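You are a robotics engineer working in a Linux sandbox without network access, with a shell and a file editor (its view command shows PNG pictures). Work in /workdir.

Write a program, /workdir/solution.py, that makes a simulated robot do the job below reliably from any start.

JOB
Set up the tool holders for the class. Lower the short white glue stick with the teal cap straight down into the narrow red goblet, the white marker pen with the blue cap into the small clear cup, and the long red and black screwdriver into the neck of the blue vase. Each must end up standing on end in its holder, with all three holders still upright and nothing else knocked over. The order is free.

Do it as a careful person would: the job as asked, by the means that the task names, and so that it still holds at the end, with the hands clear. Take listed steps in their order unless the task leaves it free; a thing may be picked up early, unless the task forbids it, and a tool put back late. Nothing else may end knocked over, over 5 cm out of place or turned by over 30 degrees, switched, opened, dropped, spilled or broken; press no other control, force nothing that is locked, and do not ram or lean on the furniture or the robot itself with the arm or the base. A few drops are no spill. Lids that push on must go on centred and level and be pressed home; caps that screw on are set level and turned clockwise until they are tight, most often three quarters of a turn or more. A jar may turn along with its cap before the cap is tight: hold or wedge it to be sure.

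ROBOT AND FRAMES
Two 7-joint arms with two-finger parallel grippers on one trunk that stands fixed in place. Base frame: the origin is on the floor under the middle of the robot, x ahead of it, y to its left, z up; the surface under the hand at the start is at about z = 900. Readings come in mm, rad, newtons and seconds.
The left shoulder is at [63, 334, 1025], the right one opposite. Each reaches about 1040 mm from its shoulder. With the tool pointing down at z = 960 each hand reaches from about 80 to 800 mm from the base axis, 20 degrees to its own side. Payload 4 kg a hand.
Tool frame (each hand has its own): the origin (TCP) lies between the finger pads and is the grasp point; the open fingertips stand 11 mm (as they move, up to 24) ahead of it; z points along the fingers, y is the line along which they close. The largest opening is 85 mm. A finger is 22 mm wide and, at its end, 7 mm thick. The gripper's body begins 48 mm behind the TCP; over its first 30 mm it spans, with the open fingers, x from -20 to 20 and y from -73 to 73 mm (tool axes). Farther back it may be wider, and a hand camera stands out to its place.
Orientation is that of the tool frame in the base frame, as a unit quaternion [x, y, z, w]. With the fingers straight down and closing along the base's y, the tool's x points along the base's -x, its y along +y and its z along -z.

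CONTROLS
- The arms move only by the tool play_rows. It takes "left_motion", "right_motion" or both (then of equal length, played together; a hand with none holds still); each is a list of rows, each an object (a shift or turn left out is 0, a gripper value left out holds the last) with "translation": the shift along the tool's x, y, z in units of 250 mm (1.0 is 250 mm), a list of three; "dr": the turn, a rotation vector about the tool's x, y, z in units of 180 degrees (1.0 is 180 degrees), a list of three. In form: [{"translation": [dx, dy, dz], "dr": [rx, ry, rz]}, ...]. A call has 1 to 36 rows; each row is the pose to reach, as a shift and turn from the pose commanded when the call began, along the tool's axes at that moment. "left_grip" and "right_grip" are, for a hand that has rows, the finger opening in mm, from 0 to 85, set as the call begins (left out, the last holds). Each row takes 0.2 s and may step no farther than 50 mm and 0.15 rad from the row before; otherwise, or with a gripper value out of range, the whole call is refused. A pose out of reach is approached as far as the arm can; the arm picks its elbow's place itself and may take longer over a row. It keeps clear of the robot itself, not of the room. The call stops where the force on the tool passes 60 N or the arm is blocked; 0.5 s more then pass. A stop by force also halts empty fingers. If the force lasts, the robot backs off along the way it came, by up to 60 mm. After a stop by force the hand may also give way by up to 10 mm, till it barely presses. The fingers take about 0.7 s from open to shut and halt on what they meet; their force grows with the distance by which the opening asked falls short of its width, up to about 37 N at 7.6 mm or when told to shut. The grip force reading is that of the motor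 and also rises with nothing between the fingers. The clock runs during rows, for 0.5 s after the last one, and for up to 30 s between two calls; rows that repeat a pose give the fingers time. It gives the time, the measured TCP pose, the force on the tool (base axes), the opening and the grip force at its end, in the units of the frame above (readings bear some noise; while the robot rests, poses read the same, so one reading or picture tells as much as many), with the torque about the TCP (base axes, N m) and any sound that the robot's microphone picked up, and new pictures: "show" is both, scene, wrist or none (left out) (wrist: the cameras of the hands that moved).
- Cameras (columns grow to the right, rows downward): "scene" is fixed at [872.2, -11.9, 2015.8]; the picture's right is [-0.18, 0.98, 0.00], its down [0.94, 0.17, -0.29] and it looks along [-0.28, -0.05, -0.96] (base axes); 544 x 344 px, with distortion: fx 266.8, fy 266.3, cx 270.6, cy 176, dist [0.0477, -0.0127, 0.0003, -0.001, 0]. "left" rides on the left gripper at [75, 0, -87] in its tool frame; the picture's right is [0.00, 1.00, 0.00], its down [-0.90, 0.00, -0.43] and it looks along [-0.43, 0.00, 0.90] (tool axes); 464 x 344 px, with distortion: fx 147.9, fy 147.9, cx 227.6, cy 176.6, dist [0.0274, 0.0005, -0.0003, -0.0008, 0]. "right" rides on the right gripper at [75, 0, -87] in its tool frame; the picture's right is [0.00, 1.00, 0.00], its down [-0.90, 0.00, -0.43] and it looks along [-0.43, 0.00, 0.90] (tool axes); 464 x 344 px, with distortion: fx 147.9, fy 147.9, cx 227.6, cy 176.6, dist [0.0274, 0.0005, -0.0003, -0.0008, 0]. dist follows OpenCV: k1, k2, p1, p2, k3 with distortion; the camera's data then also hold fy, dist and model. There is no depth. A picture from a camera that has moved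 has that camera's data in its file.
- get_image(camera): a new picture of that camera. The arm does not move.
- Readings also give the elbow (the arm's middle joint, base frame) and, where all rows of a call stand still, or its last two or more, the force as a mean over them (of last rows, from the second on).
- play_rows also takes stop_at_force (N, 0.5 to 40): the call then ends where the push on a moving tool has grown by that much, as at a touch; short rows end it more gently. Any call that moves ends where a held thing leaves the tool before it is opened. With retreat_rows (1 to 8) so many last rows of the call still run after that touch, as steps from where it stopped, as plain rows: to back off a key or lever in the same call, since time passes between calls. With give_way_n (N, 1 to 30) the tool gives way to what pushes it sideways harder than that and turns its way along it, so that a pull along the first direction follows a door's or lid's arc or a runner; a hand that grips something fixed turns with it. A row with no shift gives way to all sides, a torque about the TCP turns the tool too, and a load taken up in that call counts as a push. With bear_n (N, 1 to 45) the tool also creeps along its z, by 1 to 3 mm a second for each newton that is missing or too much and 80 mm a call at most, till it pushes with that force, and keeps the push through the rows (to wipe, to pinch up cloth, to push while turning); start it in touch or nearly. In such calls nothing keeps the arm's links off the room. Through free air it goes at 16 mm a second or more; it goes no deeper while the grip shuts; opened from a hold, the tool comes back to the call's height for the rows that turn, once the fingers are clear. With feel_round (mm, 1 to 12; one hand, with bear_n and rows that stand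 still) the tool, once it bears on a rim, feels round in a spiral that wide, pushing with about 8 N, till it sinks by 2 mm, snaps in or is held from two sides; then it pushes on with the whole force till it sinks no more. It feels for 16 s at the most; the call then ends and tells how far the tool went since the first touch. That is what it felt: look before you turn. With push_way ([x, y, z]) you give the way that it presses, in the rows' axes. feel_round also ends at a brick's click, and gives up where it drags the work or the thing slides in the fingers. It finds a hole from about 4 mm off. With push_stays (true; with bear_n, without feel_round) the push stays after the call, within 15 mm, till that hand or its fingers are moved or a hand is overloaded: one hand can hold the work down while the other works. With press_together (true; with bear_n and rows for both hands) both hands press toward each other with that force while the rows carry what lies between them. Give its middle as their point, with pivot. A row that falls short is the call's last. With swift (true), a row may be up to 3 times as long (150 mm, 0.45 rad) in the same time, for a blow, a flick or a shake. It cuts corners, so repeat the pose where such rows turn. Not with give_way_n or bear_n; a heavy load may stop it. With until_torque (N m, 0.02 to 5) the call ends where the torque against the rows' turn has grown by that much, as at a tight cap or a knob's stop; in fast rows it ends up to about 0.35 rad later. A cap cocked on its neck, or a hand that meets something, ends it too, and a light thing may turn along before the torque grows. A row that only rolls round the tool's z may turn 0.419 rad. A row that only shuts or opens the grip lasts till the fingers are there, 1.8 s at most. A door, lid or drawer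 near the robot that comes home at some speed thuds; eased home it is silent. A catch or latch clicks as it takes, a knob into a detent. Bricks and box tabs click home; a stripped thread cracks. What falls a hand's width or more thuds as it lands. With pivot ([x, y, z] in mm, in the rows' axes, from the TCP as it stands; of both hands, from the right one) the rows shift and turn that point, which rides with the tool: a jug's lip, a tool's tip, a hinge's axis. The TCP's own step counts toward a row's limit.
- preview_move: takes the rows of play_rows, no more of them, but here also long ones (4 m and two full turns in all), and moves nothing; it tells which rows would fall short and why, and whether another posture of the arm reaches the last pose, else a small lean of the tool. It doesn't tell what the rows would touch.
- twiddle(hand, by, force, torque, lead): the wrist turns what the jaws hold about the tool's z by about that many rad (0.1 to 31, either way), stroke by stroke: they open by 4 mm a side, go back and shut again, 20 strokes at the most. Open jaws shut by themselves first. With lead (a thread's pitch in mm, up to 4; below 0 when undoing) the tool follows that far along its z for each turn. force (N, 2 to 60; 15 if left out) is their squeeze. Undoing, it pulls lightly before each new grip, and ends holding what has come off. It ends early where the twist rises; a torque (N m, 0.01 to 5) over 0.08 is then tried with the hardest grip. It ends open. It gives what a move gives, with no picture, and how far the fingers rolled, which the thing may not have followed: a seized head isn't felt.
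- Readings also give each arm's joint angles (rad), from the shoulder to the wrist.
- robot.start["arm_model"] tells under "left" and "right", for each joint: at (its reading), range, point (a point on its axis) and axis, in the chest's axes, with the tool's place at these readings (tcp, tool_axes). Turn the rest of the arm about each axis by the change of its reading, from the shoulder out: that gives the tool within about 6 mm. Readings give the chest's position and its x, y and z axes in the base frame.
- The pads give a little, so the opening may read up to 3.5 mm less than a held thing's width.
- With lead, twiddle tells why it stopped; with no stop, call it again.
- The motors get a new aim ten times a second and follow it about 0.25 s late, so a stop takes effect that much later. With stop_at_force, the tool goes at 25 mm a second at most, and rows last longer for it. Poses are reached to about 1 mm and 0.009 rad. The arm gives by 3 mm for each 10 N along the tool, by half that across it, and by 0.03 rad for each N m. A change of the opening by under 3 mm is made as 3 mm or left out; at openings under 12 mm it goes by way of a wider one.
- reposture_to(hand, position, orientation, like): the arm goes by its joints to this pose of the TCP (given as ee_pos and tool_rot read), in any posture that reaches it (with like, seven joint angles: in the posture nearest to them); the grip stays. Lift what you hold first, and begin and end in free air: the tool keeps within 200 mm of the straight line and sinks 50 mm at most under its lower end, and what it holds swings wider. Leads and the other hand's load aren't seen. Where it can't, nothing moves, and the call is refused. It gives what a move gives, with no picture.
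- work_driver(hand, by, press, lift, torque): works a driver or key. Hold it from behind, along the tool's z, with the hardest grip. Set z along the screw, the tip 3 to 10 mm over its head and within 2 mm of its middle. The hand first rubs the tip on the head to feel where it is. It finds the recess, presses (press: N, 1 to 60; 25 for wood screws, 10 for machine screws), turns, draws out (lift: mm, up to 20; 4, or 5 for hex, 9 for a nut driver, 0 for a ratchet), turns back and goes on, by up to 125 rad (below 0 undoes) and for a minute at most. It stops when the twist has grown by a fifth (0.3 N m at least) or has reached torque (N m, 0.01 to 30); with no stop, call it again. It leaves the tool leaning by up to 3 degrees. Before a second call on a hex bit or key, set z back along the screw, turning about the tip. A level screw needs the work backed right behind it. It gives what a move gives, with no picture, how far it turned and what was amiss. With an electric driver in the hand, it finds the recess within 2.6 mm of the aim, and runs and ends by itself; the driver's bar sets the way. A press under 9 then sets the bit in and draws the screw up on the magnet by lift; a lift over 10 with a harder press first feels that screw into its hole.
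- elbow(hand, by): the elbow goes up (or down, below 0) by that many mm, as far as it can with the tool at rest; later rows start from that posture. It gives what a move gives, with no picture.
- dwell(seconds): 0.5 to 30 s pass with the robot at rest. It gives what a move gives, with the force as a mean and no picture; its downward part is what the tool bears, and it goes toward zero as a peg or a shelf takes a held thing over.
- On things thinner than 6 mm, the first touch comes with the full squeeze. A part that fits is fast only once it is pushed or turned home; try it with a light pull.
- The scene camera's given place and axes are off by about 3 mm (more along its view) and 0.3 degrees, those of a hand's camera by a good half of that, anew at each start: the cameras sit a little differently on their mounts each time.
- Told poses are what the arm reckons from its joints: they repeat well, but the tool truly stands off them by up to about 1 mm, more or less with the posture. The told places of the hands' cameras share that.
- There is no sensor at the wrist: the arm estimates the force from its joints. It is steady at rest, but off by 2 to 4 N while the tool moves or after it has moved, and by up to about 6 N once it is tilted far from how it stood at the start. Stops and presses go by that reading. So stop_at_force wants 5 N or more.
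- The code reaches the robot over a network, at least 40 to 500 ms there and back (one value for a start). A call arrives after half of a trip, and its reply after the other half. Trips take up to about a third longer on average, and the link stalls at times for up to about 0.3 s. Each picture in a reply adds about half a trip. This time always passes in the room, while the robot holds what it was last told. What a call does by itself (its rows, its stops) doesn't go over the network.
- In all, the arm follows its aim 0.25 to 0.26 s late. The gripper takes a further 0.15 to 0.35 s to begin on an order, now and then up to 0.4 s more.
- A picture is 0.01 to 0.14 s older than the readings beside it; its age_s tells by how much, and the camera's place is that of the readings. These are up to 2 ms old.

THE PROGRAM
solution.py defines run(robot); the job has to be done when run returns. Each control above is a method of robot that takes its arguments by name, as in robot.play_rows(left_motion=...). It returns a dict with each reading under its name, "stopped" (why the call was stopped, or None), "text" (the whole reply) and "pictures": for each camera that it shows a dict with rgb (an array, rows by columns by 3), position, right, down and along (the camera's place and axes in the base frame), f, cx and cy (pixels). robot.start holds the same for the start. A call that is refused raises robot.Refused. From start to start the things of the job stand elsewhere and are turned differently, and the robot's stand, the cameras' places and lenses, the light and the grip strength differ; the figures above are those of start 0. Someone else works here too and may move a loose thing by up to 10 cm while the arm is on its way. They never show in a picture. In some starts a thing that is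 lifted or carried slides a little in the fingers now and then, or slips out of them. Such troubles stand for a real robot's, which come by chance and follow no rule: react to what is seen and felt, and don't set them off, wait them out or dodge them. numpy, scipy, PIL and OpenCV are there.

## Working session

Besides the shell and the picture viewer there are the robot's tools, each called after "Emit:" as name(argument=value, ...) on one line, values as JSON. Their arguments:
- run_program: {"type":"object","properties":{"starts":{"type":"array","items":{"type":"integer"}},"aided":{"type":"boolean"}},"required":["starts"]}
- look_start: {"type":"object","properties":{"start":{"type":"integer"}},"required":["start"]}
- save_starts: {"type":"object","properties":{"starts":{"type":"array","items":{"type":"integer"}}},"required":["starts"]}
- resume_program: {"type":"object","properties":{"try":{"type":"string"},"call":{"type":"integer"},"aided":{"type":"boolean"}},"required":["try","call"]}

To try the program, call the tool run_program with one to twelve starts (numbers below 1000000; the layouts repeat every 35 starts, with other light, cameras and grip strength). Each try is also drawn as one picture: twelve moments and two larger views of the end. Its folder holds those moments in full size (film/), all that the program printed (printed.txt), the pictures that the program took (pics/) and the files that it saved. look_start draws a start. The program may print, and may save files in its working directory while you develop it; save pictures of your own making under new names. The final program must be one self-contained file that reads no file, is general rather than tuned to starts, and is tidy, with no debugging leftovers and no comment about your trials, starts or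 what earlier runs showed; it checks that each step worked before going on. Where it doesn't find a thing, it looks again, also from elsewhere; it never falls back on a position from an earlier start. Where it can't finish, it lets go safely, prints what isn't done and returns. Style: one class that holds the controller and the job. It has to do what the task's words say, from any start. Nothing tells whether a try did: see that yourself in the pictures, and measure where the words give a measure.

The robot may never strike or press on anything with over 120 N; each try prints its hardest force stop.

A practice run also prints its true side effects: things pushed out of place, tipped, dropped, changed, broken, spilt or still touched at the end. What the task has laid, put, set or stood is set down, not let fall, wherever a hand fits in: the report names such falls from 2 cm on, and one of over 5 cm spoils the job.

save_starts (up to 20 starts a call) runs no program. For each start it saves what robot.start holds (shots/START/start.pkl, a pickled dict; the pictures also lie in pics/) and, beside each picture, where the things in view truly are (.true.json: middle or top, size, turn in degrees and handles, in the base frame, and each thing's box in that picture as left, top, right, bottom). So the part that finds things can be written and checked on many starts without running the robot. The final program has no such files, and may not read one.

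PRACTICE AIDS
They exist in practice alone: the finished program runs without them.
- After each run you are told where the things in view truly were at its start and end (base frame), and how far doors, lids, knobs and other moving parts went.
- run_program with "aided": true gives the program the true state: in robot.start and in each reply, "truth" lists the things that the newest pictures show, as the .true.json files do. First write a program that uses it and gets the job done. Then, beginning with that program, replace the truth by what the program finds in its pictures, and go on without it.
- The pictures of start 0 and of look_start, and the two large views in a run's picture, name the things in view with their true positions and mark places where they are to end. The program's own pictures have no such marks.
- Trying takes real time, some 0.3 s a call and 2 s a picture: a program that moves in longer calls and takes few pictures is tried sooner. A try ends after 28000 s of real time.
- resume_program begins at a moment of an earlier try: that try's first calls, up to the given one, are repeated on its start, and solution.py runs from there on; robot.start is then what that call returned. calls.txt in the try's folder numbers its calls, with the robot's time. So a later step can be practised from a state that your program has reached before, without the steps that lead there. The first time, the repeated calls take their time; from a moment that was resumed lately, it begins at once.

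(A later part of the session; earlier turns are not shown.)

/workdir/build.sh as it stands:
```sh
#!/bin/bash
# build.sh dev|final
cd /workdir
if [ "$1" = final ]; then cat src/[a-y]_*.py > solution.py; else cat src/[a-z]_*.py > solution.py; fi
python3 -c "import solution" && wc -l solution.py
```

View /workdir/view/a.png

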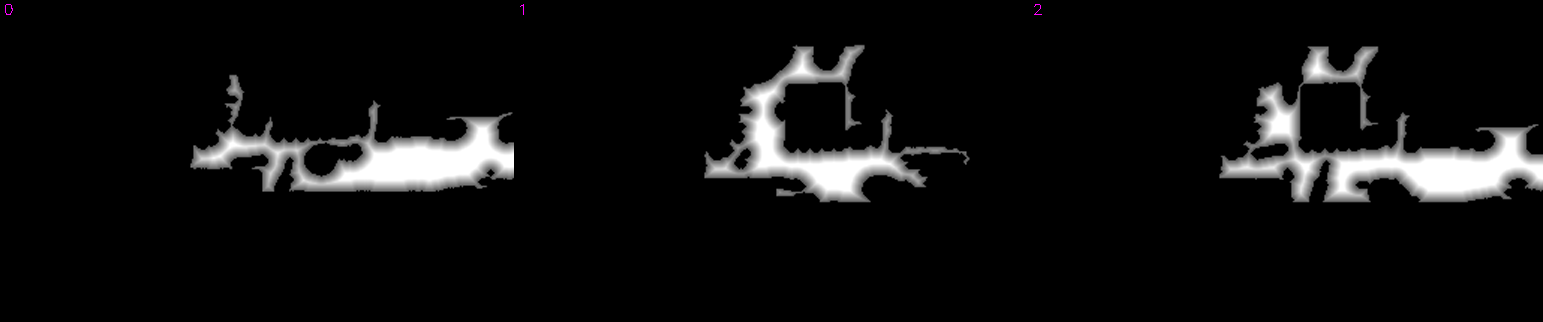

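```bash
cd /workdir && ./build.sh dev && wc -l src/*.py solution.py && cat src/a_head.py src/b_geo.py
```

```text
1496 solution.py
    72 src/a_head.py
   212 src/b_geo.py
   126 src/c_view.py
    34 src/collect.py
   243 src/d_find.py
   104 src/e_stereo.py
   671 src/j_job.py
    68 src/z_dev.py
  1496 solution.py
  3026 total
"""Stands a glue stick, a marker pen and a screwdriver on end in their holders.

Lengths are in mm and angles in rad, in the base frame unless said otherwise. Every thing of the
job is a solid of revolution; its pose is the pair (foot, axis), and s runs from foot to top.
"""
from itertools import product
from types import SimpleNamespace as Record

import cv2
import numpy as np
from scipy import ndimage
from scipy.spatial import cKDTree
from scipy.spatial.distance import cdist
from scipy.spatial.transform import Rotation

TABLE = 900.0
UP = np.array([0.0, 0.0, 1.0])
HANDS = {"left": 1, "right": -1}

# outline: (s, radius) from foot to top; bands: (s where the band ends, its colour).
SHAPES = {
    "glue stick": Record(outline=[(0, 12.1), (96, 12.1)],
                         bands=[(59, "white"), (96, "teal")],
                         key=82, chance=0.35, holds=(89, 48), ends=1, rests=("standing", "lying"), lying_slope=0),
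    "marker": Record(outline=[(0, 6.8), (8, 8.5), (134, 8.9)],
                     bands=[(8, "blue"), (86, "white"), (134, "blue")],
                     key=110, chance=0.3, holds=(106, 28, 67), ends=2, rests=("lying",), lying_slope=0),
    "screwdriver": Record(outline=[(0, 1.2), (6, 2.9), (95.5, 2.9), (96, 5), (99, 10), (105, 12.7), (117, 11.6),
                                   (135, 15), (155, 16.3), (188, 16.3), (195, 14), (200, 5.5)],
                          bands=[(95.7, "steel"), (121.5, "coral"), (183.5, "black"), (200, "coral")],
                          key=108, chance=0.3, holds=(160,), ends=1, rests=("lying",), lying_slope=0),
    "goblet": Record(outline=[(0, 24), (8, 26.5), (18, 24.7), (32, 13.5), (48, 18.3), (95, 26.3), (122, 31.8)],
                     bands=[(122, "red")],
                     key=45, chance=0.35, holds=(32, 60, 85, 110), rests=("standing", "inverted", "lying"), lying_slope=0.045),
    "cup": Record(outline=[(0, 26.5), (85, 36.3)],
                  bands=[(85, "clear")],
                  key=8, chance=0.35, holds=(), rests=("standing",), lying_slope=0.1),
    "vase": Record(outline=[(0, 29), (15, 39.5), (30, 46), (45, 48.2), (60, 43.8), (80, 31.4), (100, 18.3),
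                            (120, 12.5), (135, 13.8), (153, 19)],
                   bands=[(153, "navy")],
                   key=100, chance=0.2, holds=(118,), rests=("standing", "lying"), lying_slope=-0.26),
}

# Middle and spread of log(R/G), log(B/G) and log(brightness), less those of the bench's wood.
# Steel and clear plastic have no tone of their own: they show as greyer than what is behind them.
TONES = {
    "teal": ((-0.80, 0.44, -0.52), (0.26, 0.18, 0.55)),
    "white": ((-0.23, 0.46, 0.05), (0.14, 0.16, 0.35)),
    "blue": ((-0.45, 0.89, -0.48), (0.16, 0.22, 0.55)),
    "navy": ((-0.37, 1.44, -0.90), (0.24, 0.36, 0.75)),
    "red": ((1.55, 0.20, -0.10), (0.52, 0.26, 0.70)),
    "coral": ((0.47, 0.40, -0.22), (0.22, 0.16, 0.50)),
    "black": ((-0.14, 0.42, -1.08), (0.14, 0.17, 0.46)),
}
GREY = np.float32([-0.5, 1, 0])

# Each tool, its holder, and how high above the bench the tool's lower end comes to rest in it.
PAIRS = [("glue stick", "goblet", 41), ("marker", "cup", 5), ("screwdriver", "vase", 36)]

CAMERA = np.array([75.0, 0.0, -87.0])
PINCH = np.array([0.0, 0.0, 12.0])
SLID = "left the tool"
MOST_SURVEYS = 5
MOST_FALL = 15
CARRYING = 1.2
LEAST_GAP = 10
PICK_RISE = 70
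SPARE_OPENING = 22
RELEASE = 14
CELL = 7.0
MAP_CORNER = np.array([-250, -1200, TABLE])
MAP_SIZE = (215, 343, 85)


# ---------------------------------------------------------------- geometry

def unit(v):
    v = np.asarray(v, float)
    return v / np.maximum(np.linalg.norm(v, axis=-1, keepdims=True), 1e-9)


def level(heading):
    """The level unit vector with this heading."""
    return np.stack([np.cos(heading), np.sin(heading), np.zeros_like(heading, float)], -1)


def heading_of(v):
    return np.arctan2(v[..., 1], v[..., 0])


def tool_frame(heading, pitch, side=1):
    """Tool axes for fingers that point `pitch` below level; side 1 has the camera on top."""
    heading, pitch, side = np.broadcast_arrays(heading, pitch, side)
    cos, sin = np.cos(pitch)[..., None], np.sin(pitch)[..., None]
    z = level(heading) * cos - UP * sin
    x = (level(heading) * sin + UP * cos) * side[..., None]
    return np.stack([x, np.cross(z, x), z], -1)


def combinations(*values):
    return [grid.ravel() for grid in np.meshgrid(*values, indexing="ij")]


def length_of(name):
    return SHAPES[name].outline[-1][0]


def radius_at(name, s):
    return np.interp(s, *zip(*SHAPES[name].outline))


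def width_at(name, s):
    """The opening at which fingers close on the thing there."""
    return 2 * radius_at(name, s + np.array([-11, 0, 11])).max()


def passing_width(name, s, axis):
    """The opening that fingers need to get from above to that place of the thing."""
    above = np.linspace(s, length_of(name) * (axis[2] > 0), 20)
    return max(width_at(name, s), 2 * radius_at(name, above).max() * (abs(axis[2]) > 0.5))


def lying_axes(name, count):
    slope = SHAPES[name].lying_slope
    return level(np.arange(count) * 2 * np.pi / count) * np.cos(slope) + UP * np.sin(slope)


def bench_pose(name, middle, axis):
    """The pose in which the thing touches the bench with this axis and its middle over this place."""
    s, radius = np.array(SHAPES[name].outline, float).T
    height = (radius * np.hypot(*axis[:2]) - s * axis[2]).max()
    return np.append((middle - axis * s[-1] / 2)[:2], TABLE + height), axis


def point_at(pose, s):
    return pose[0] + np.multiply.outer(s, pose[1])


def middle_of(name, pose):
    return point_at(pose, length_of(name) / 2)


def moved(name, before, after):
    """How far the end of the thing that moved most lies apart in two poses."""
    ends = [0, length_of(name)]
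    return np.linalg.norm(point_at(after, ends) - point_at(before, ends), axis=1).max()


def distance_to(name, pose, points):
    """About how far the points lie outside the thing."""
    offset = points - pose[0]
    s = offset @ pose[1]
    inside = np.clip(s, 0, length_of(name))
    out = np.sqrt(np.maximum((offset ** 2).sum(-1) - s ** 2, 0)) - radius_at(name, inside)
    return np.hypot(np.maximum(out, 0), s - inside)


# ---------------------------------------------------------------- the arm's model

def make_arm(model, chest):
    axes = unit(model["axis"])
    arm = Record(at=np.array(model["at"]), limits=np.array(model["range"]).T, axes=axes,
                 points=np.array(model["point"]) + chest, tcp=np.array(model["tcp"]) + chest,
                 frame=Rotation.from_matrix(np.array(model["tool_axes"]).T).as_matrix(),
                 cross=np.array([np.cross(np.eye(3), axis) for axis in axes]))
    tcp, frame, joints, axes = (value[0] for value in forward(arm, np.zeros(7)))
    arm.signs = np.sign(axes.sum(1))
    arm.zero_frame = frame
    arm.shoulder = np.array([*joints[0, :2], joints[1, 2]])
    arm.links = np.diff([joints[1, 2], joints[3, 2], joints[5, 2], tcp[2]])
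    return arm


def forward(arm, q):
    """TCP, tool axes, joint places and joint axes for rows of joint angles."""
    turn = (np.atleast_2d(q) - arm.at)[:, :, None, None]
    frame, shift = np.tile(np.eye(3), (len(turn), 1, 1)), 0
    joints, axes = [], []
    for j, cross in enumerate(arm.cross):
        joints.append(frame @ arm.points[j] + shift)
        axes.append(frame @ arm.axes[j])
        frame = frame @ (np.eye(3) + np.sin(turn[:, j]) * cross + (1 - np.cos(turn[:, j])) * (cross @ cross))
        shift = joints[-1] - frame @ arm.points[j]
    return frame @ arm.tcp + shift, frame @ arm.frame, np.stack(joints, 1), np.stack(axes, 1)


def settle(arm, q, tcp, frame, rounds=4):
    """Moves the joint angles the least way to the poses (with no frame: places); also tells which are reached."""
    for left in range(rounds, -1, -1):
        at, axes_now, joints, axes = forward(arm, q)
        turn = 0 * at if frame is None else Rotation.from_matrix(frame @ axes_now.transpose(0, 2, 1)).as_rotvec()
        error = np.hstack([(tcp - at) / 300, turn])
        if left:
            slope = np.concatenate([np.cross(axes, at[:, None] - joints) / 300, axes * (0.1 if frame is None else 1)], 2)
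            normal = slope.transpose(0, 2, 1) @ slope + 0.002 * np.eye(6)
            q = np.clip(q + (slope @ np.linalg.solve(normal, error[..., None]))[..., 0],
                        arm.limits[0] + 0.06, arm.limits[1] - 0.06)
    return q, np.linalg.norm(error, axis=1) < 0.003


def postures(arm, tcp, frame):
    """Elbow-up joint angles that reach the poses, and the index of the pose that each reaches."""
    upper, fore, hand = arm.links
    index, swivel, flip = combinations(np.arange(len(tcp)), np.radians([0, -20, 20, -45, 45]), [1, -1])
    reach = tcp[index] - hand * frame[index, :, 2] - arm.shoulder
    span = np.linalg.norm(reach, axis=1, keepdims=True)
    along = reach / span
    normal = unit(np.cross(UP, along))
    normal = normal * np.cos(swivel)[:, None] + np.cross(along, normal) * np.sin(swivel)[:, None]
    cos = np.clip((upper ** 2 + span ** 2 - fore ** 2) / (2 * upper * span), -1, 1)
    first = along * cos + np.cross(along, normal) * np.sqrt(1 - cos ** 2)
    second = unit(reach - upper * first)

    def ball(m, sign):
        return [np.arctan2(sign * m[:, 1, 2], sign * m[:, 0, 2]), sign * np.arccos(np.clip(m[:, 2, 2], -1, 1)),
                np.arctan2(sign * m[:, 2, 1], -sign * m[:, 2, 0])]

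    shoulder, elbow = (np.stack([np.cross(normal, z), normal, z], -1) for z in (first, second))
    wrist = elbow.transpose(0, 2, 1) @ frame[index] @ arm.zero_frame.T
    bend = np.arccos(np.clip((first * second).sum(1), -1, 1))
    q = np.stack([*ball(shoulder, np.where(shoulder[:, 2, 0] > 0, -1, 1)), bend, *ball(wrist, flip)], 1) * arm.signs
    fits = (bend > 0.3) & ((q > arm.limits[0] + 0.08) & (q < arm.limits[1] - 0.08)).all(1)
    q, index = q[fits], index[fits]
    if len(q):
        q, fits = settle(arm, q, tcp[index], frame[index], 3)
        q, index = q[fits], index[fits]
    return q, index


def fingertip(opening):
    """How far the fingertips stand ahead of the TCP."""
    return np.sqrt(57.5 ** 2 - (opening / 2 - 5.5) ** 2) - 33


def hand_balls(opening):
    """Balls (x, y, z, radius in the tool frame) that cover the wrist, the camera and the gripper's body."""
    balls = [(0, 0, -310, 60), (0, 0, -260, 52), (0, 0, -215, 50), (0, 0, -175, 50), (0, 0, -140, 46),
             (0, 0, -110, 44), (72, 0, -100, 26), (50, 0, -125, 30), (0, 0, -80, 38)]
    for side in (1, -1):
        balls += [(0, side * (41 + opening / 9), -64, 26), (0, side * 35, -90, 28),
                  (0, side * (opening / 2 + 14), fingertip(opening) - 47, 19)]
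    return np.array(balls, float)


def finger_balls(opening):
    return np.array([(x, side * (opening / 2 + 3.5), fingertip(opening) - back, 5.5)
                     for side in (1, -1) for x in (-7, 7) for back in (4, 14, 25)])


def load_balls(name, grip):
    s = np.linspace(5, length_of(name) - 5, 8)
    return np.c_[point_at(grip, s), radius_at(name, s) + 2]


def arm_balls(arm, q, tool_balls):
    """Middles and radii of the balls that cover the whole arm, for rows of joint angles."""
    tcp, frame, joints, _ = forward(arm, q)
    part = np.linspace(0, 1, 6)[:, None]
    middles = [joints[:, None, 1] * (1 - part[1:]) + joints[:, None, 3] * part[1:],
               joints[:, None, 3] * (1 - part[1:-1]) + joints[:, None, 5] * part[1:-1],
               tcp[:, None] + tool_balls[:, :3] @ frame.transpose(0, 2, 1)]
    return np.concatenate(middles, 1), np.r_[[58] * 4, 68, [54] * 4, tool_balls[:, 3]]


def tool_poses(grip, pose):
    """The tool's poses, all round the thing's axis, that give it this pose when it is held so.

    A grip is the thing's pose in the tool frame.
    """
    def axes(axis, closing):
        third = unit(np.cross(axis, closing))
        return np.stack(np.broadcast_arrays(axis, np.cross(third, axis), third), -1)

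    first = unit(np.cross(pose[1], UP if abs(pose[1][2]) < 0.9 else [1, 0, 0]))
    closing = Rotation.from_rotvec(np.outer(np.radians(np.arange(0, 360, 12)), pose[1])).apply(first)
    frames = axes(pose[1], closing) @ axes(grip[1], [0, 1, 0]).T
    frames = frames[frames[:, 2, 2] < 0.05]
    return pose[0] - frames @ grip[0], frames


def fingertip_height(tcp, frame, opening):
    """How high the lowest corner of the fingers is above the bench."""
    return (tcp[..., 2] + frame[..., 2, 2] * fingertip(opening) - abs(frame[..., 2, 0]) * 11
            - abs(frame[..., 2, 1]) * (opening / 2 + 7) - TABLE)
```

```bash
cd /workdir && sed -n 1,420p src/j_job.py
```

```text
# ---------------------------------------------------------------- the controller and the job

class HolderJob:
    """A step that doesn't work raises RuntimeError; the job then looks again and tries anew."""

    def __init__(self, robot):
        self.robot = robot
        self.reading = robot.start
        chest = np.array(robot.start["chest position"])
        self.arms = {hand: make_arm(robot.start["arm_model"][hand], chest) for hand in HANDS}
        self.mounts = {hand: np.zeros(3) for hand in HANDS}
        self.parked = {hand: self.joints(hand) for hand in HANDS}
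        self.random = np.random.default_rng(0)
        self.hand = "left"   # the hand at work; the other one is parked
        self.load = None     # what it holds: name, grip, width, and the pose it was taken from
        self.poses = {}      # the things that rest on the bench or in a holder
        self.homes = {}      # where holders were found that have to be stood upright
        self.stowed = set()  # the tools that were let go in their holders
        self.done = set()    # those of them that were then seen standing there
        self.tried = []      # the tool axes with which the hand has come down for the present tool
        self.least_gap = LEAST_GAP
        self.surveys = 0
        self.stale = True    # whether the bench has to be surveyed before going on
        self.field = None    # distances from everything else that stands on the bench
        self.bare = None     # how far the bare bench reaches round each place

    # ------------------------------------------------------------ readings and plain moves

    def joints(self, hand):
        return np.array(self.reading[hand + "_joint angles"])

    def opening(self):
        return self.reading[self.hand + "_width"]

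    def tool(self):
        return (np.array(self.reading[self.hand + "_ee_pos"]),
                Rotation.from_quat(self.reading[self.hand + "_tool_rot"]).as_matrix())

    def load_pose(self):
        tcp, frame = self.tool()
        return tcp + frame @ self.load.grip[0], frame @ self.load.grip[1]

    def command(self, control, **arguments):
        """Runs a control of the robot, checks that the load is still held, and tells why it stopped."""
        try:
            self.reading = getattr(self.robot, control)(**arguments)
        except self.robot.Refused as refusal:
            return f"refused, {refusal}"
        stopped = self.reading["stopped"] or ""
        if self.load and (SLID in stopped or self.opening() < self.load.width - 3):
            self.reading = self.robot.dwell(seconds=1)
            self.load.width = self.opening()
            if self.opening() < 10:
                name = self.load.name
                self.poses[name] = bench_pose(name, middle_of(name, self.load_pose()), self.load.origin[1])
                self.let_go(0)
                raise RuntimeError(f"the {name} slipped out of the fingers")
        return stopped

    def set_fingers(self, opening):
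        if abs(opening - self.opening()) > 1:
            self.command("play_rows", **{self.hand + "_motion": [{}] * 3, self.hand + "_grip": float(min(opening, 85))})

    def slide(self, tcp, frame, step=15.0, **options):
        """Moves the tool along a straight line, about `step` mm a row, and tells how far it fell short."""
        for _ in range(2):
            start, axes = self.tool()
            shift, turn = (tcp - start) @ axes, Rotation.from_matrix(axes.T @ frame).as_rotvec()
            count = int(np.clip(max(np.linalg.norm(shift) / step, np.linalg.norm(turn) / 0.06) + 2, 2, 35))
            parts = np.r_[np.sin(np.arange(1, count + 1) / count * np.pi / 2) ** 2, 1]
            rows = [{"translation": (part * shift / 250).tolist(), "dr": (part * turn / np.pi).tolist()}
                    for part in parts]
            if SLID not in self.command("play_rows", **{self.hand + "_motion": rows}, **options):
                break
        return np.linalg.norm(self.tool()[0] - tcp)

    def lift(self, height):
        tcp, frame = self.tool()
        self.slide(tcp + height * UP, frame)

    # ------------------------------------------------------------ keeping clear

    def gaps(self, hand, q, opening, load=None, picking=None, into=None):
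        """The free room round each ball of the arm, for rows of joint angles.

        `picking` names a thing that the fingers may touch, `into` the holder (or the bench) that
        the fingers and the load go down to; with either, they may come down to the bench.
        """
        fingers = finger_balls(opening)
        carried = load_balls(load.name, load.grip) if load else np.zeros((0, 4))
        middles, radii = arm_balls(self.arms[hand], q, np.vstack([hand_balls(opening), fingers, carried]))
        first_finger = len(radii) - len(carried) - len(fingers)
        room = middles[..., 2] - TABLE
        if self.field is None:
            room[:, 4:] -= 160
        else:
            if picking or into:
                room[:, first_finger:] = np.inf
            room = np.minimum(room, look_up(self.field, middles))
        for name, pose in self.poses.items():
            if not (load and name == load.name):
                end = first_finger if name in (picking, into) else None
                room[:, :end] = np.minimum(room[:, :end], distance_to(name, pose, middles[:, :end]))
        other = next(name for name in HANDS if name != hand)
        others, sizes = arm_balls(self.arms[other], self.parked[other], np.vstack([hand_balls(85), [0, 0, -15, 55]]))
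        room = np.minimum(room, (cdist(middles.reshape(-1, 3), others[0]) - sizes).min(1).reshape(room.shape))
        trunk = np.interp(middles[..., 2], [1430, 1530], [35, 140])
        room = np.minimum(room, np.linalg.norm(middles[..., :2], axis=2) - trunk)
        if picking or into:
            room[:, first_finger:] += LEAST_GAP - 2
        return room - radii

    @staticmethod
    def crowding(gaps):
        return 0.6 * np.exp(-np.maximum(gaps, -40) / 20).sum(-1)

    def strain(self, hand, q):
        """A cost for joints near their ends, a stretched arm and a low elbow."""
        arm = self.arms[hand]
        spare = np.minimum(q - arm.limits[0], arm.limits[1] - q)
        return (1.5 * np.exp(-spare / 0.15).sum(1) + 3 * np.exp(-(q[:, 3] - 0.3) / 0.15)
                + 1.5 * forward(arm, q)[3][:, 3, 2] ** 2)

    def judge_ways(self, ways):
        """How much room each way (a row of postures) lacks, and its cost. Loads go low over bare bench."""
        part = np.linspace(0, 1, 12)[:, None]
        q = (ways[:, :-1, None] * (1 - part) + ways[:, 1:, None] * part).reshape(len(ways), -1, 7)
        gaps = self.gaps(self.hand, q.reshape(-1, 7), self.opening(), self.load).reshape(*q.shape[:2], -1)
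        needed = np.minimum(np.minimum(gaps[0, 0], gaps[0, -1]) - 2, 2 * LEAST_GAP)
        lacking = np.maximum(needed - gaps, 0).max((1, 2))
        tcp = forward(self.arms[self.hand], q.reshape(-1, 7))[0].reshape(len(ways), -1, 3)
        steps, times = np.linalg.norm(np.diff(tcp, axis=1), axis=2), abs(np.diff(q, axis=1)).max(2)
        if self.load:
            times *= 1 + (tcp[:, 1:, 2] - TABLE) / 200 * (1 + 2 * np.exp(-look_up(self.bare, tcp[:, 1:]) / 40))
        cost = (times + steps * (1 + 4 * self.crowding(gaps[:, 1:])) / 300).sum(1)
        return lacking, cost + 0.5 * lacking + 20 * (lacking > 0)

    def find_way(self, goal):
        """The postures, a short step apart, of the best clear way to a posture."""
        arm, start = self.arms[self.hand], self.joints(self.hand)
        ends = forward(arm, [start, goal])[0]
        count = 2 + int(max(abs(goal - start).max() / 0.6, np.linalg.norm(ends[1] - ends[0]) / 170))
        plain, line = np.linspace(start, goal, count + 1), np.linspace(*ends, count + 1)
        waves = np.sin(np.outer(np.linspace(0, np.pi, count + 1), [1, 2, 3]))
        aside = unit(np.cross(ends[1] - ends[0], UP))
        ways = np.array([plain] + [settle(arm, plain, line + np.sqrt(waves[:, :1]) * (up * UP + out * aside), None, 8)[0]
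                                   for up in (0, 40, 90, 160) for out in (0, -70, 70)])
        lacking, cost = self.judge_ways(ways)
        for spread in (0.1, 0.2, 0.1, 0.4, 0.2, 0.1, 0.5, 0.2, 0.1):
            if lacking.min() == 0:
                break
            kept = ways[np.argsort(cost)[:4]]
            bent = kept + spread * (waves / [1, 2, 3]) @ self.random.normal(size=(16, 4, 3, 7))
            bent[..., 1:-1, :] = np.clip(bent[..., 1:-1, :], arm.limits[0] + 0.08, arm.limits[1] - 0.08)
            ways = np.concatenate([kept, *bent])
            lacking, cost = self.judge_ways(ways)
        if lacking.min() > 0:
            raise RuntimeError("there is no clear way for the arm")
        best = np.where(lacking > 0, np.inf, cost).argmin()
        return ways[best, 1:] if best or len(ways) > 13 else np.linspace(start, goal, count)[1:]

    def travel(self, goal):
        """Brings the arm by its joints to a posture."""
        if abs(goal - self.joints(self.hand)).max() < 0.01:
            return
        way = self.find_way(goal)
        for q, tcp, frame in zip(way, *forward(self.arms[self.hand], way)[:2]):
            stopped = self.command("reposture_to", hand=self.hand, position=tcp.tolist(), like=q.tolist(),
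                                   orientation=Rotation.from_matrix(frame).as_quat().tolist())
            if SLID in stopped:
                self.measure_grip()
                return self.travel(goal)
            if stopped and not (stopped.startswith("refused") and self.slide(tcp, frame) < 5):
                raise RuntimeError(f"the arm was stopped on its way: {stopped}")

    def reach_any(self, tcp, frame, cost, then=None):
        """Goes to the best of these poses in free air, with a view to going on to the posture `then`."""
        hand = self.hand
        q, index = postures(self.arms[hand], tcp, frame)
        if len(q):
            gaps = self.gaps(hand, q, self.opening(), self.load)
            total = cost[index] + 2 * self.crowding(gaps) + 0.5 * self.strain(hand, q)
            for posture in [self.joints(hand)] + ([] if then is None else [then]):
                total += 0.4 * np.linalg.norm(q - posture, axis=1)
            total[gaps.min(1) < 2.5 * LEAST_GAP] = np.inf
            if np.isfinite(total.min()):
                self.travel(q[total.argmin()])
                return True
        return False

    def park(self):
        x, height, heading = combinations([220, 250], [310, 360], np.radians([0, 45, -45, 90, -90]))
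        tcp = np.stack(np.broadcast_arrays(x, 360 * HANDS[self.hand], TABLE + height), 1)
        if not self.reach_any(tcp, tool_frame(heading, np.pi / 2), (x + height) / 100 + 0.3 * abs(heading)):
            raise RuntimeError("there is no room to park the arm")
        self.parked[self.hand] = self.joints(self.hand)

    def use(self, hand):
        if hand != self.hand:
            self.park()
            self.hand = hand

    # ------------------------------------------------------------ looking

    def snap(self, camera):
        picture, tool = dict(self.robot.get_image(camera=camera)["pictures"][camera]), self.tool()
        if camera in HANDS:
            picture["position"] = picture["position"] + tool[1] @ self.mounts[camera]
        view = make_view(picture, robot_parts(self.arms, self.reading, camera))
        view.tool = tool
        return view

    def survey(self):
        """Sweeps the hand cameras over the bench, finds the things and maps what else stands there."""
        self.surveys += 1
        for hand in HANDS:
            self.use(hand)
        self.park()
        scene = self.snap("scene")
        if self.field is None:
            self.find_all([scene])
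        low, high = self.sector(scene)
        headings = np.arange(low - 0.12 - 0.06 * self.random.random(), high + 0.25, 0.125)
        views = [view for hand, side in HANDS.items()
                 for view in self.sweep(hand, headings[headings * side > -0.07][::side])]
        if len(views) < 6:
            raise RuntimeError("the hand cameras couldn't be brought over the bench")
        self.find_all([scene] + views)
        things = [part for name, pose in self.poses.items() for part in thing_parts(name, pose, 7)]
        points = standing_points([without(view, things) for view in views], scene)
        for name, pose in self.poses.items():
            points = points[distance_to(name, pose, points) > 15]
        cells, (low, high) = map_cells(), self.sector(scene)
        distance = np.linalg.norm(cells[..., :2], axis=2)
        unseen = (distance > 650) & (abs(heading_of(cells) - (low + high) / 2) > (high - low) / 2 + 0.5)
        farthest = max([900] + [np.linalg.norm(middle_of(*item)[:2]) for item in self.poses.items()])
        self.field = distance_field(points, unseen | (distance > farthest + 150))
        self.bare = bare_bench([scene] + views)
        self.stale = False

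    def sweep(self, hand, headings):
        """Views from stations out along the headings and back; they also calibrate the hand's camera."""
        if len(headings) < 3:
            return []
        self.use(hand)
        stations = [(heading, 450, 290 + 40 * (i % 2), 24) for i, heading in enumerate(headings)]
        stations += [(heading, 390 + 50 * (i % 2), 250, 54) for i, heading in enumerate(headings[::-2])]
        turn, dip = combinations(np.radians([0, 15, -15, 30, -30, 45, -45]), np.radians([0, 12, 24]))
        views = []
        for heading, distance, height, pitch in stations:
            tcp = np.tile(level(heading) * distance + UP * (TABLE + height), (len(turn), 1))
            if self.reach_any(tcp, tool_frame(heading + turn, np.radians(pitch) + dip), 3 * abs(turn) + 4 * dip):
                views.append(self.snap(hand))
        if len(views) > 3:
            error = mount_error(views)
            self.mounts[hand] += error
            for view in views:
                view.eye += view.tool[1] @ error
        return views

    def find_all(self, views):
        for name in [name for pair in PAIRS if pair[0] not in self.stowed for name in pair[:2]]:
            fits = find_resting(name, views)
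            if fits and fits[0].support > 0.18:
                self.poses[name] = fits[0].pose

    def sector(self, scene):
        """The headings between which the things stand; wider, about where the scene camera looks, if one is missing."""
        aim = heading_of(scene.eye + scene.matrix[2] * (TABLE - scene.eye[2]) / scene.matrix[2, 2])
        least = 0.45 if len(self.poses) == len(SHAPES) else 0.7
        headings = [heading_of(middle_of(*item)) for item in self.poses.items()] + [aim - least, aim + least]
        return np.clip([min(headings), max(headings)], aim - 0.85, aim + 0.85)

    def look_at(self, target, earlier, distance, then):
        """A view of a place from the hand camera, from another side than the earlier views."""
        heading, rise, far, roll, aside = combinations(
            np.radians(np.arange(0, 360, 20)), np.radians([35, 50, 65, 80]), [1, 1.3, 1.8],
            np.radians(np.arange(0, 360, 45)), [0.4, -0.4] if self.load else [0])
        sight = tool_frame(heading, rise)
        eye = target - sight[:, :, 2] * (distance * far)[:, None]
        frame = sight @ Rotation.from_euler("ZXY", np.stack([roll, aside, 0.12 + 0 * roll], 1)).as_matrix()
        cost = 2.5 * (far - 1) + 1.5 * abs(rise - 1.05) + 0.3 * self.random.random(len(eye))
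        line = eye[:, None] + (target - eye)[:, None] * np.linspace(0, 0.8, 14)[:, None]
        cost += 4 * (look_up(self.field, line).min(1) < 15)
        for view in earlier:
            cost += 4 * np.exp((unit(eye - target) @ unit(view.eye - target) - 1) / 0.06)
        if not self.reach_any(eye - frame @ CAMERA, frame, cost, then):
            raise RuntimeError("the hand camera can't be brought to look there")
        return self.snap(self.hand)

    def tools_in(self, name):
        return [tool for tool, holder, _ in PAIRS if holder == name and tool in self.stowed]

    def past_others(self, name, view):
        """The view without what the load and the other things of the job hide of this thing."""
        def depth(thing):
            return np.linalg.norm(middle_of(thing, self.poses[thing]) - view.eye)

        parts = thing_parts(self.load.name, self.load_pose(), 4) if self.load else []
        for other, pose in self.poses.items():
            if not is_clear(other) and depth(other) < depth(name):
                parts += thing_parts(other, pose, 2)
        return without(view, parts)

    def spot(self, name, views, within, needed=0.18):
        """Updates the pose of a resting thing from the views; tells whether it was found."""
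        before = self.poses[name]
        fits = [fit_resting(name, bench_pose(name, middle_of(name, before), before[1]), views)]
        if fits[0].score < 0.62 or fits[0].support < needed:
            fits += find_resting(name, views, middle_of(name, before), within, 3)
        if len(views) > 1:
            fits += [fit_propped(name, fit.pose, views) for fit in fits if abs(fit.pose[1][2]) < 0.9]
        best = max(fits, key=lambda fit: fit.support - 0.0005 * moved(name, before, fit.pose))
        if best.support > needed:
            self.poses[name] = best.pose
            for tool in self.tools_in(name):
                self.poses[tool] = self.poses[tool][0] + best.pose[0] - before[0], self.poses[tool][1]
        return best.support > needed

    def stays(self, name, view, slack=5):
        """Whether the view, as far as it shows the place of a resting thing, shows it still there."""
        fit = fit_resting(name, self.poses[name], [self.past_others(name, view)], 6)
        near = moved(name, self.poses[name], fit.pose) < slack + 0.012 * np.linalg.norm(fit.pose[0] - view.eye)
        return fit.sighted < 0.15 or (near and fit.score > 0.7 * SHAPES[name].chance)

    def review(self, view):
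        """Follows the things near by that the view shows to have been moved; tells whether there were any."""
        names = [name for name, pose in self.poses.items() if name not in self.stowed
                 and np.linalg.norm(pose[0] - view.eye) < 600 and not self.stays(name, view, 22)]
        return any([self.spot(name, [self.past_others(name, view)], 130, 0.28) for name in names])

    def locate(self, name, then=None):
        """Measures a resting thing from two sides; if it has gone, looks farther. Gives the last two views."""
        views, clear = [], []
        distance = 220 + sum(length_of(tool) / 2 for tool in self.tools_in(name))
        for attempt in range(7):
            middle = middle_of(name, self.poses[name])
            views.append(self.look_at(middle, views, distance + 60 * (attempt > 1), then))
            self.review(views[-1])
            clear.append(self.past_others(name, views[-1]))
            if self.spot(name, clear[-2:], 180):
                still = np.linalg.norm(middle_of(name, self.poses[name]) - middle) < 8
                if attempt and still and self.stays(name, views[-1]):
                    return views[-2:]
            elif attempt:
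                self.spot(name, [self.past_others(name, self.snap("scene"))] + clear[1:], 500)
        self.stale = True
        raise RuntimeError(f"the {name} wasn't found")

    def measure_grip(self):
        """Finds how the load lies in the fingers now; gives the view."""
        view, (tcp, frame) = self.snap(self.hand), self.tool()
        fit = fit_held(self.load.name, self.load_pose(), view, tcp, frame)
        if fit.score > 0.25:
            self.load.grip = (fit.pose[0] - tcp) @ frame, fit.pose[1] @ frame
        return view

    # ------------------------------------------------------------ planning

    def stances(self, hand, tcp, frame, cost, rise, opening, **contact):
        """The ways to come straight down by `rise` to these poses, each with its posture on top and its cost."""
        arm = self.arms[hand]
        q, index = postures(arm, tcp, frame) if len(tcp) else ([], None)
        if not len(q):
            return None
        top, tcp, frame = q, tcp[index], frame[index]
        for part in (1 / 3, 2 / 3, 1):
            top, reached = settle(arm, top, tcp + part * rise * UP, frame, 3)
        gaps = np.minimum(*(self.gaps(hand, posture, opening, **contact) for posture in (q, top)))
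        cost = cost[index] + self.crowding(gaps) + np.maximum(self.strain(hand, q), self.strain(hand, top))
        cost += 2 * np.maximum(abs(top - q).max(1) - 0.5, 0)
        for tried in self.tried:
            cost += 0.8 * ((frame * tried).sum((1, 2)) > 2.85)
        good = reached & (gaps.min(1) > self.least_gap) & (top[:, 3] > 0.3)
        return Record(tcp=tcp[good], frame=frame[good], top=top[good], cost=cost[good]) if good.any() else None

    def pick_stances(self, hand, name, hold, slant):
        """The ways to take the thing at s = hold, with its axis slanting so from the fingers."""
        pose, axis = self.poses[name], np.array([np.sin(slant), 0, np.cos(slant)])
        width, opening = width_at(name, hold), min(passing_width(name, hold, pose[1]) + SPARE_OPENING, 85)
        tcp, frame = tool_poses((PINCH - hold * axis, axis), pose)
        height = np.minimum(fingertip_height(tcp, frame, width), fingertip_height(tcp, frame, opening))
        tcp = tcp + frame[:, :, 2] * (np.maximum(2 - height, 0) / np.minimum(frame[:, 2, 2], -0.1))[:, None]
        lean = abs(frame[:, 2, 1])
        good = (point_at(pose, hold)[2] - TABLE - 6 > lean * (opening / 2 + 7)) & (height > -12)
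        stances = self.stances(hand, tcp[good], frame[good], 4 * lean[good], PICK_RISE, opening, picking=name)
        return stances and Record(**vars(stances), hand=hand, hold=hold, width=width, opening=opening)

    def put_stances(self, hand, load, goal):
        """The ways to bring the load down to a goal."""
        tcp, frame = tool_poses(load.grip, goal.pose)
        short = np.maximum(goal.rim - fingertip_height(tcp, frame, load.width), 0)
        tcp, good = tcp + short[:, None] * UP, short < MOST_FALL
        return self.stances(hand, tcp[good], frame[good], goal.cost + 0.1 * short[good], goal.rise,
                            passing_width(load.name, load.hold, goal.pose[1]) + RELEASE, load=load, into=goal.into)

    def picks(self, name):
        ways = product(HANDS, [name], SHAPES[name].holds, np.radians(np.arange(0, 360, 10)))
        return [stances for way in ways if (stances := self.pick_stances(*way))]

    def plan(self, name, goals):
        """The best hand and grip for moving the thing to one of the goals, or None."""
        pose, plans = self.poses[name], []
        for picks, goal in product(self.picks(name), goals):
            tcp, frame = picks.tcp[picks.cost.argmin()], picks.frame[picks.cost.argmin()]
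            load = Record(name=name, grip=((pose[0] - tcp) @ frame, pose[1] @ frame), width=picks.width,
                          hold=picks.hold, origin=pose)
            puts = self.put_stances(picks.hand, load, goal)
            if puts:
                cost = (picks.cost + 0.2 * np.linalg.norm(picks.top - self.joints(picks.hand), axis=1)
                        + (puts.cost + CARRYING * cdist(picks.top, puts.top, "chebyshev")).min(1)
                        + self.awkwardness(load, goal) + (picks.hand != self.hand))
                best = cost.argmin()
                plans.append(Record(hand=picks.hand, tcp=picks.tcp[best], frame=picks.frame[best], top=picks.top[best],
                                    opening=picks.opening, load=load, goal=goal, cost=cost[best]))
        return min(plans, key=lambda plan: plan.cost, default=None)

    @staticmethod
```

```bash
cd /workdir && sed -n 420,700p src/j_job.py
```

```text
    @staticmethod
    def awkwardness(load, goal):
        """A cost for grips that are off balance or with which the hand camera sees little of the holder."""
        length = length_of(load.name)
        if goal.into == "bench":
            return 0.04 * np.linalg.norm(middle_of(load.name, load.grip) - PINCH)
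        beyond = 30 + length_of(goal.into) / 2
        sight = point_at(load.grip, -beyond if goal.pose[1][2] > 0 else length + beyond) - CAMERA
        return np.interp(np.arctan2(sight[0], sight[2]), [-0.6, -0.3, 0, 0.25, 0.4, 0.8], [4, 1.5, 0, 0, 0.7, 5])

    def bench_goal(self, pose, cost=0.0):
        return Record(pose=pose, into="bench", rim=1, rise=PICK_RISE, cost=cost)

    def holder_goals(self, name, holder, depth):
        """The goals of standing the tool in the holder: foot first or, if it has two holds, top first."""
        bottom = np.append(self.poses[holder][0][:2], TABLE + depth)
        poses = [(bottom, UP), (bottom + length_of(name) * UP, -UP)][:SHAPES[name].ends]
        return [Record(pose=pose, into=holder, rim=length_of(holder) + 3, rise=length_of(holder) - depth + 30,
                       cost=1.0 * i) for i, pose in enumerate(poses)]

    def free_places(self, name, count=5):
        """Places on the bare bench, clear of everything, near the thing."""
        cells = map_cells().reshape(-1, 3)
        room = np.minimum(self.bare.ravel(), self.field[..., 0].ravel())
        for other, pose in self.poses.items():
            if other != name:
                room = np.minimum(room, distance_to(other, pose, cells + 40 * UP) - 20)
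        start = middle_of(name, self.load_pose() if self.load else self.poses[name])
        reach = np.min([np.linalg.norm(cells - arm.shoulder, axis=1) for arm in self.arms.values()], 0)
        worth = np.minimum(room, length_of(name) / 2 + 25) - 0.05 * np.linalg.norm(cells - start, axis=1)
        worth[(room < length_of(name) / 2) | (reach > 780) | (reach < 280)] = -np.inf
        places = []
        while len(places) < count and np.isfinite(worth.max()):
            places.append(cells[worth.argmax()])
            worth[np.linalg.norm(cells - places[-1], axis=1) < 80] = -np.inf
        return places

    def plan_turning(self, name, goals):
        """A plan that lays the thing down so that it can then be taken to one of the goals."""
        pose = self.poses[name]
        for place in self.free_places(name) if self.picks(name) else []:
            stops = []
            for axis in lying_axes(name, 8):
                self.poses[name] = bench_pose(name, place, axis)
                onward = self.plan(name, goals)
                if onward:
                    stops.append(self.bench_goal(self.poses[name], onward.cost))
            self.poses[name] = pose
            plan = self.plan(name, stops)
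            if plan:
                return plan
        self.stale, self.least_gap = self.least_gap < LEAST_GAP, LEAST_GAP / 2
        raise RuntimeError(f"there is no way to take the {name} and bring it to its place")

    def nearest_hand(self, name):
        middle = middle_of(name, self.poses[name])
        return min(HANDS, key=lambda hand: np.linalg.norm(middle - self.arms[hand].shoulder) - 150 * (hand == self.hand))

    # ------------------------------------------------------------ handling

    def pick(self, name, plan):
        """Takes the thing as planned and lifts it."""
        self.tried.append(plan.frame)
        self.travel(plan.top)
        for height in (30, 0):
            view = self.snap(self.hand)
            if self.review(view) or not self.stays(name, view):
                self.slide(plan.tcp + PICK_RISE * UP, plan.frame)
                raise RuntimeError("something has been moved")
            self.set_fingers(plan.opening)
            if self.slide(plan.tcp + height * UP, plan.frame, 5, stop_at_force=9) > 5:
                self.slide(plan.tcp + PICK_RISE * UP, plan.frame)
                raise RuntimeError(f"the fingers didn't get to the {name}")
        self.set_fingers(0)
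        if not -9 < self.opening() - plan.load.width < 6:
            self.let_go(plan.opening)
            raise RuntimeError(f"the fingers didn't close on the {name}")
        (tcp, frame), pose = self.tool(), self.poses.pop(name)
        self.load = plan.load
        self.load.grip, self.load.width = ((pose[0] - tcp) @ frame, pose[1] @ frame), self.opening()
        self.lift(PICK_RISE)
        self.measure_grip()

    def bring(self, name, goals):
        """Brings the thing to one of the goals, or else lays it down to suit the hand; tells whether it got there."""
        plan = self.plan(name, goals)
        self.use(plan.hand if plan else self.nearest_hand(name))
        self.locate(name, plan.top if plan else None)
        direct = self.plan(name, goals)
        plan = direct or self.plan_turning(name, goals)
        self.use(plan.hand)
        self.pick(name, plan)
        self.put(plan.goal)
        return plan is direct

    def aim(self, goal):
        """The tool pose, turned least from the present one, that has the load at the goal."""
        if goal.into != "bench":
            foot, axis = self.poses[goal.into]
            if axis[2] < 0.9:
                raise RuntimeError(f"the {goal.into} doesn't stand upright")
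            goal.pose = np.append(foot[:2], goal.pose[0][2]), goal.pose[1]
        _, frame = self.tool()
        frame = Rotation.align_vectors([goal.pose[1]], [frame @ self.load.grip[1]])[0].as_matrix() @ frame
        return goal.pose[0] - frame @ self.load.grip[0], frame

    def lower(self, goal, view):
        """Lowers the load from over the goal, watching it and the holder; tells whether it got down."""
        heights = [goal.rise, goal.rise - 16] + ([] if goal.into == "bench" else [30])
        for height, following in zip(heights, heights[1:] + [None]):
            views = [view] if height == goal.rise else [self.snap(self.hand)] if height == 30 else [
                self.snap("scene"), self.measure_grip()]
            if goal.into != "bench" and not all(self.stays(goal.into, view) for view in views):
                return False
            tcp, frame = self.aim(goal)
            if moved(self.load.name, (goal.pose[0] + height * UP, goal.pose[1]), self.load_pose()) > 3:
                self.slide(tcp + height * UP, frame, 5)
            end = following or max(goal.rim - fingertip_height(tcp, frame, self.load.width), 1)
            if self.slide(tcp + end * UP, frame, 4, stop_at_force=8) > (5 if following else MOST_FALL + 3 - end):
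                return False
        return True

    def put(self, goal):
        """Brings the load over the goal, lowers it straight down and lets go."""
        name = self.load.name
        for _ in range(5):
            self.aim(goal)
            stances, grip = self.put_stances(self.hand, self.load, goal), self.load.grip
            if stances is None:
                raise RuntimeError(f"the {name} can't be brought to its place as it is held")
            best = (stances.cost + CARRYING * abs(stances.top - self.joints(self.hand)).max(1)).argmin()
            self.tried.append(stances.frame[best])
            self.travel(stances.top[best])
            top, view = self.tool()[0], self.measure_grip()
            if moved(name, grip, self.load.grip) > 20:
                continue
            if self.lower(goal, view):
                self.poses[name] = self.load_pose()
                return self.let_go(max(self.opening(), passing_width(name, self.load.hold, goal.pose[1])) + RELEASE)
            self.lift(top[2] - self.tool()[0][2])
            self.review(self.measure_grip())
            if goal.into != "bench":
                self.locate(goal.into)
        raise RuntimeError(f"the {name} didn't go down into its place")

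    def let_go(self, opening):
        self.load = None
        self.set_fingers(opening)
        self.lift(PICK_RISE)
        self.set_fingers(85)

    def empty_hand(self):
        """Sets a load down where it was taken from, or else on a free place, and opens the fingers."""
        if self.load:
            name = self.load.name
            self.measure_grip()
            axes = [*([UP] if "standing" in SHAPES[name].rests else []), *lying_axes(name, 12), self.load_pose()[1]]
            poses = [self.load.origin] + [bench_pose(name, *where) for where in product(self.free_places(name), axes)]
            for goal in map(self.bench_goal, poses):
                if self.put_stances(self.hand, self.load, goal):
                    return self.put(goal)
            raise RuntimeError(f"there is no place to set the {name} down")
        self.set_fingers(85)

    # ------------------------------------------------------------ the job

    def stands(self, holder):
        """Whether the holder stands upright, and where it was found if it had to be righted."""
        foot, axis = self.poses[holder]
        return axis[2] > 0.9 and np.linalg.norm(foot - self.homes.get(holder, foot)) < 40

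    def stand_up(self, holder):
        """Takes the next step to having a holder upright where it was found, with its foot on bare wood."""
        spot = np.append(point_at(self.poses[holder], 0.28 * length_of(holder))[:2], TABLE)
        home = self.homes.setdefault(holder, spot)
        distance, heading = combinations([9, 18, 28], np.radians(np.arange(0, 360, 15)))
        shifts = np.vstack([np.zeros(3), distance[:, None] * level(heading)])
        cost = 0.1 * np.linalg.norm(shifts, axis=1)
        for other, pose in self.poses.items():
            if other != holder:
                cost += 0.5 * np.maximum(40 - distance_to(other, pose, home + shifts + 80 * UP), 0)
        if np.linalg.norm(spot - home) > 100:
            view = self.look_at(home, [], 220, None)
            cost += 40 * sample(view.valid - wood_map(view), project(view, home + shifts[:, None] + shifts)[0]).mean(1)
        goals = []
        while np.isfinite(cost.min()) and len(goals) < 4:
            best = cost.argmin()
            goals.append(self.bench_goal(bench_pose(holder, home + shifts[best], UP), cost[best]))
            cost[np.linalg.norm(shifts - shifts[best], axis=1) < 15] = np.inf
        self.bring(holder, goals)

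    def advance(self, name, holder, depth):
        """Looks at the holder and does the next thing that it takes to have the tool standing in it."""
        if (self.stale or not {name, holder} <= set(self.poses)) and self.surveys < MOST_SURVEYS:
            self.survey()
        if self.field is None or not {name, holder} <= set(self.poses):
            raise RuntimeError(f"the {name} and the {holder} haven't both been found")
        if name not in self.stowed:
            plan = self.stands(holder) and self.plan(name, self.holder_goals(name, holder, depth))
            self.use(plan.hand if plan else self.nearest_hand(holder))
        views = self.locate(holder)
        if not self.stands(holder):
            self.stowed.discard(name)
            return self.stand_up(holder)
        self.homes.pop(holder, None)
        if self.sees_stowed(name, holder, depth, views):
            self.stowed.add(name)
            self.done.add(name)
            self.tried, self.least_gap = [], LEAST_GAP
        else:
            self.stowed.discard(name)
            if self.bring(name, self.holder_goals(name, holder, depth)):
                self.stowed.add(name)

    def sees_stowed(self, name, holder, depth, views):
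        """Whether the tool stands in its holder; if it should and isn't seen to, looks from other sides."""
        while True:
            fit = fit_stowed(name, holder, self.poses[holder], depth, views[-2:])
            if fit.score > 0.3:
                self.poses[name] = fit.pose
            if fit.score > 0.3 or name not in self.stowed or len(views) > 4:
                return fit.score > 0.3
            views.append(self.look_at(point_at(self.poses[holder], length_of(holder)), views, 250, None))

    def step_back(self):
        """Takes the hand clear and checks that the filled holders still stand as they did."""
        self.park()
        scene = self.snap("scene")
        self.done = {name for name, holder, _ in PAIRS if name in self.done and self.stays(holder, scene)}

    def attempt(self, step, *arguments):
        try:
            self.empty_hand()
            step(*arguments)
        except RuntimeError as setback:
            print(f"Setback: {setback}")

    def run(self):
        for _ in range(2):
            for pair, _ in product(PAIRS, range(10)):
                if pair[0] not in self.done:
                    self.attempt(self.advance, *pair)
            self.attempt(self.step_back)
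            if len(self.done) == len(PAIRS):
                break
        for name, holder, _ in PAIRS:
            if name not in self.done:
                print(f"Not done: the {name} wasn't seen standing in the {holder}")


def run(robot):
    HolderJob(robot).run()
```

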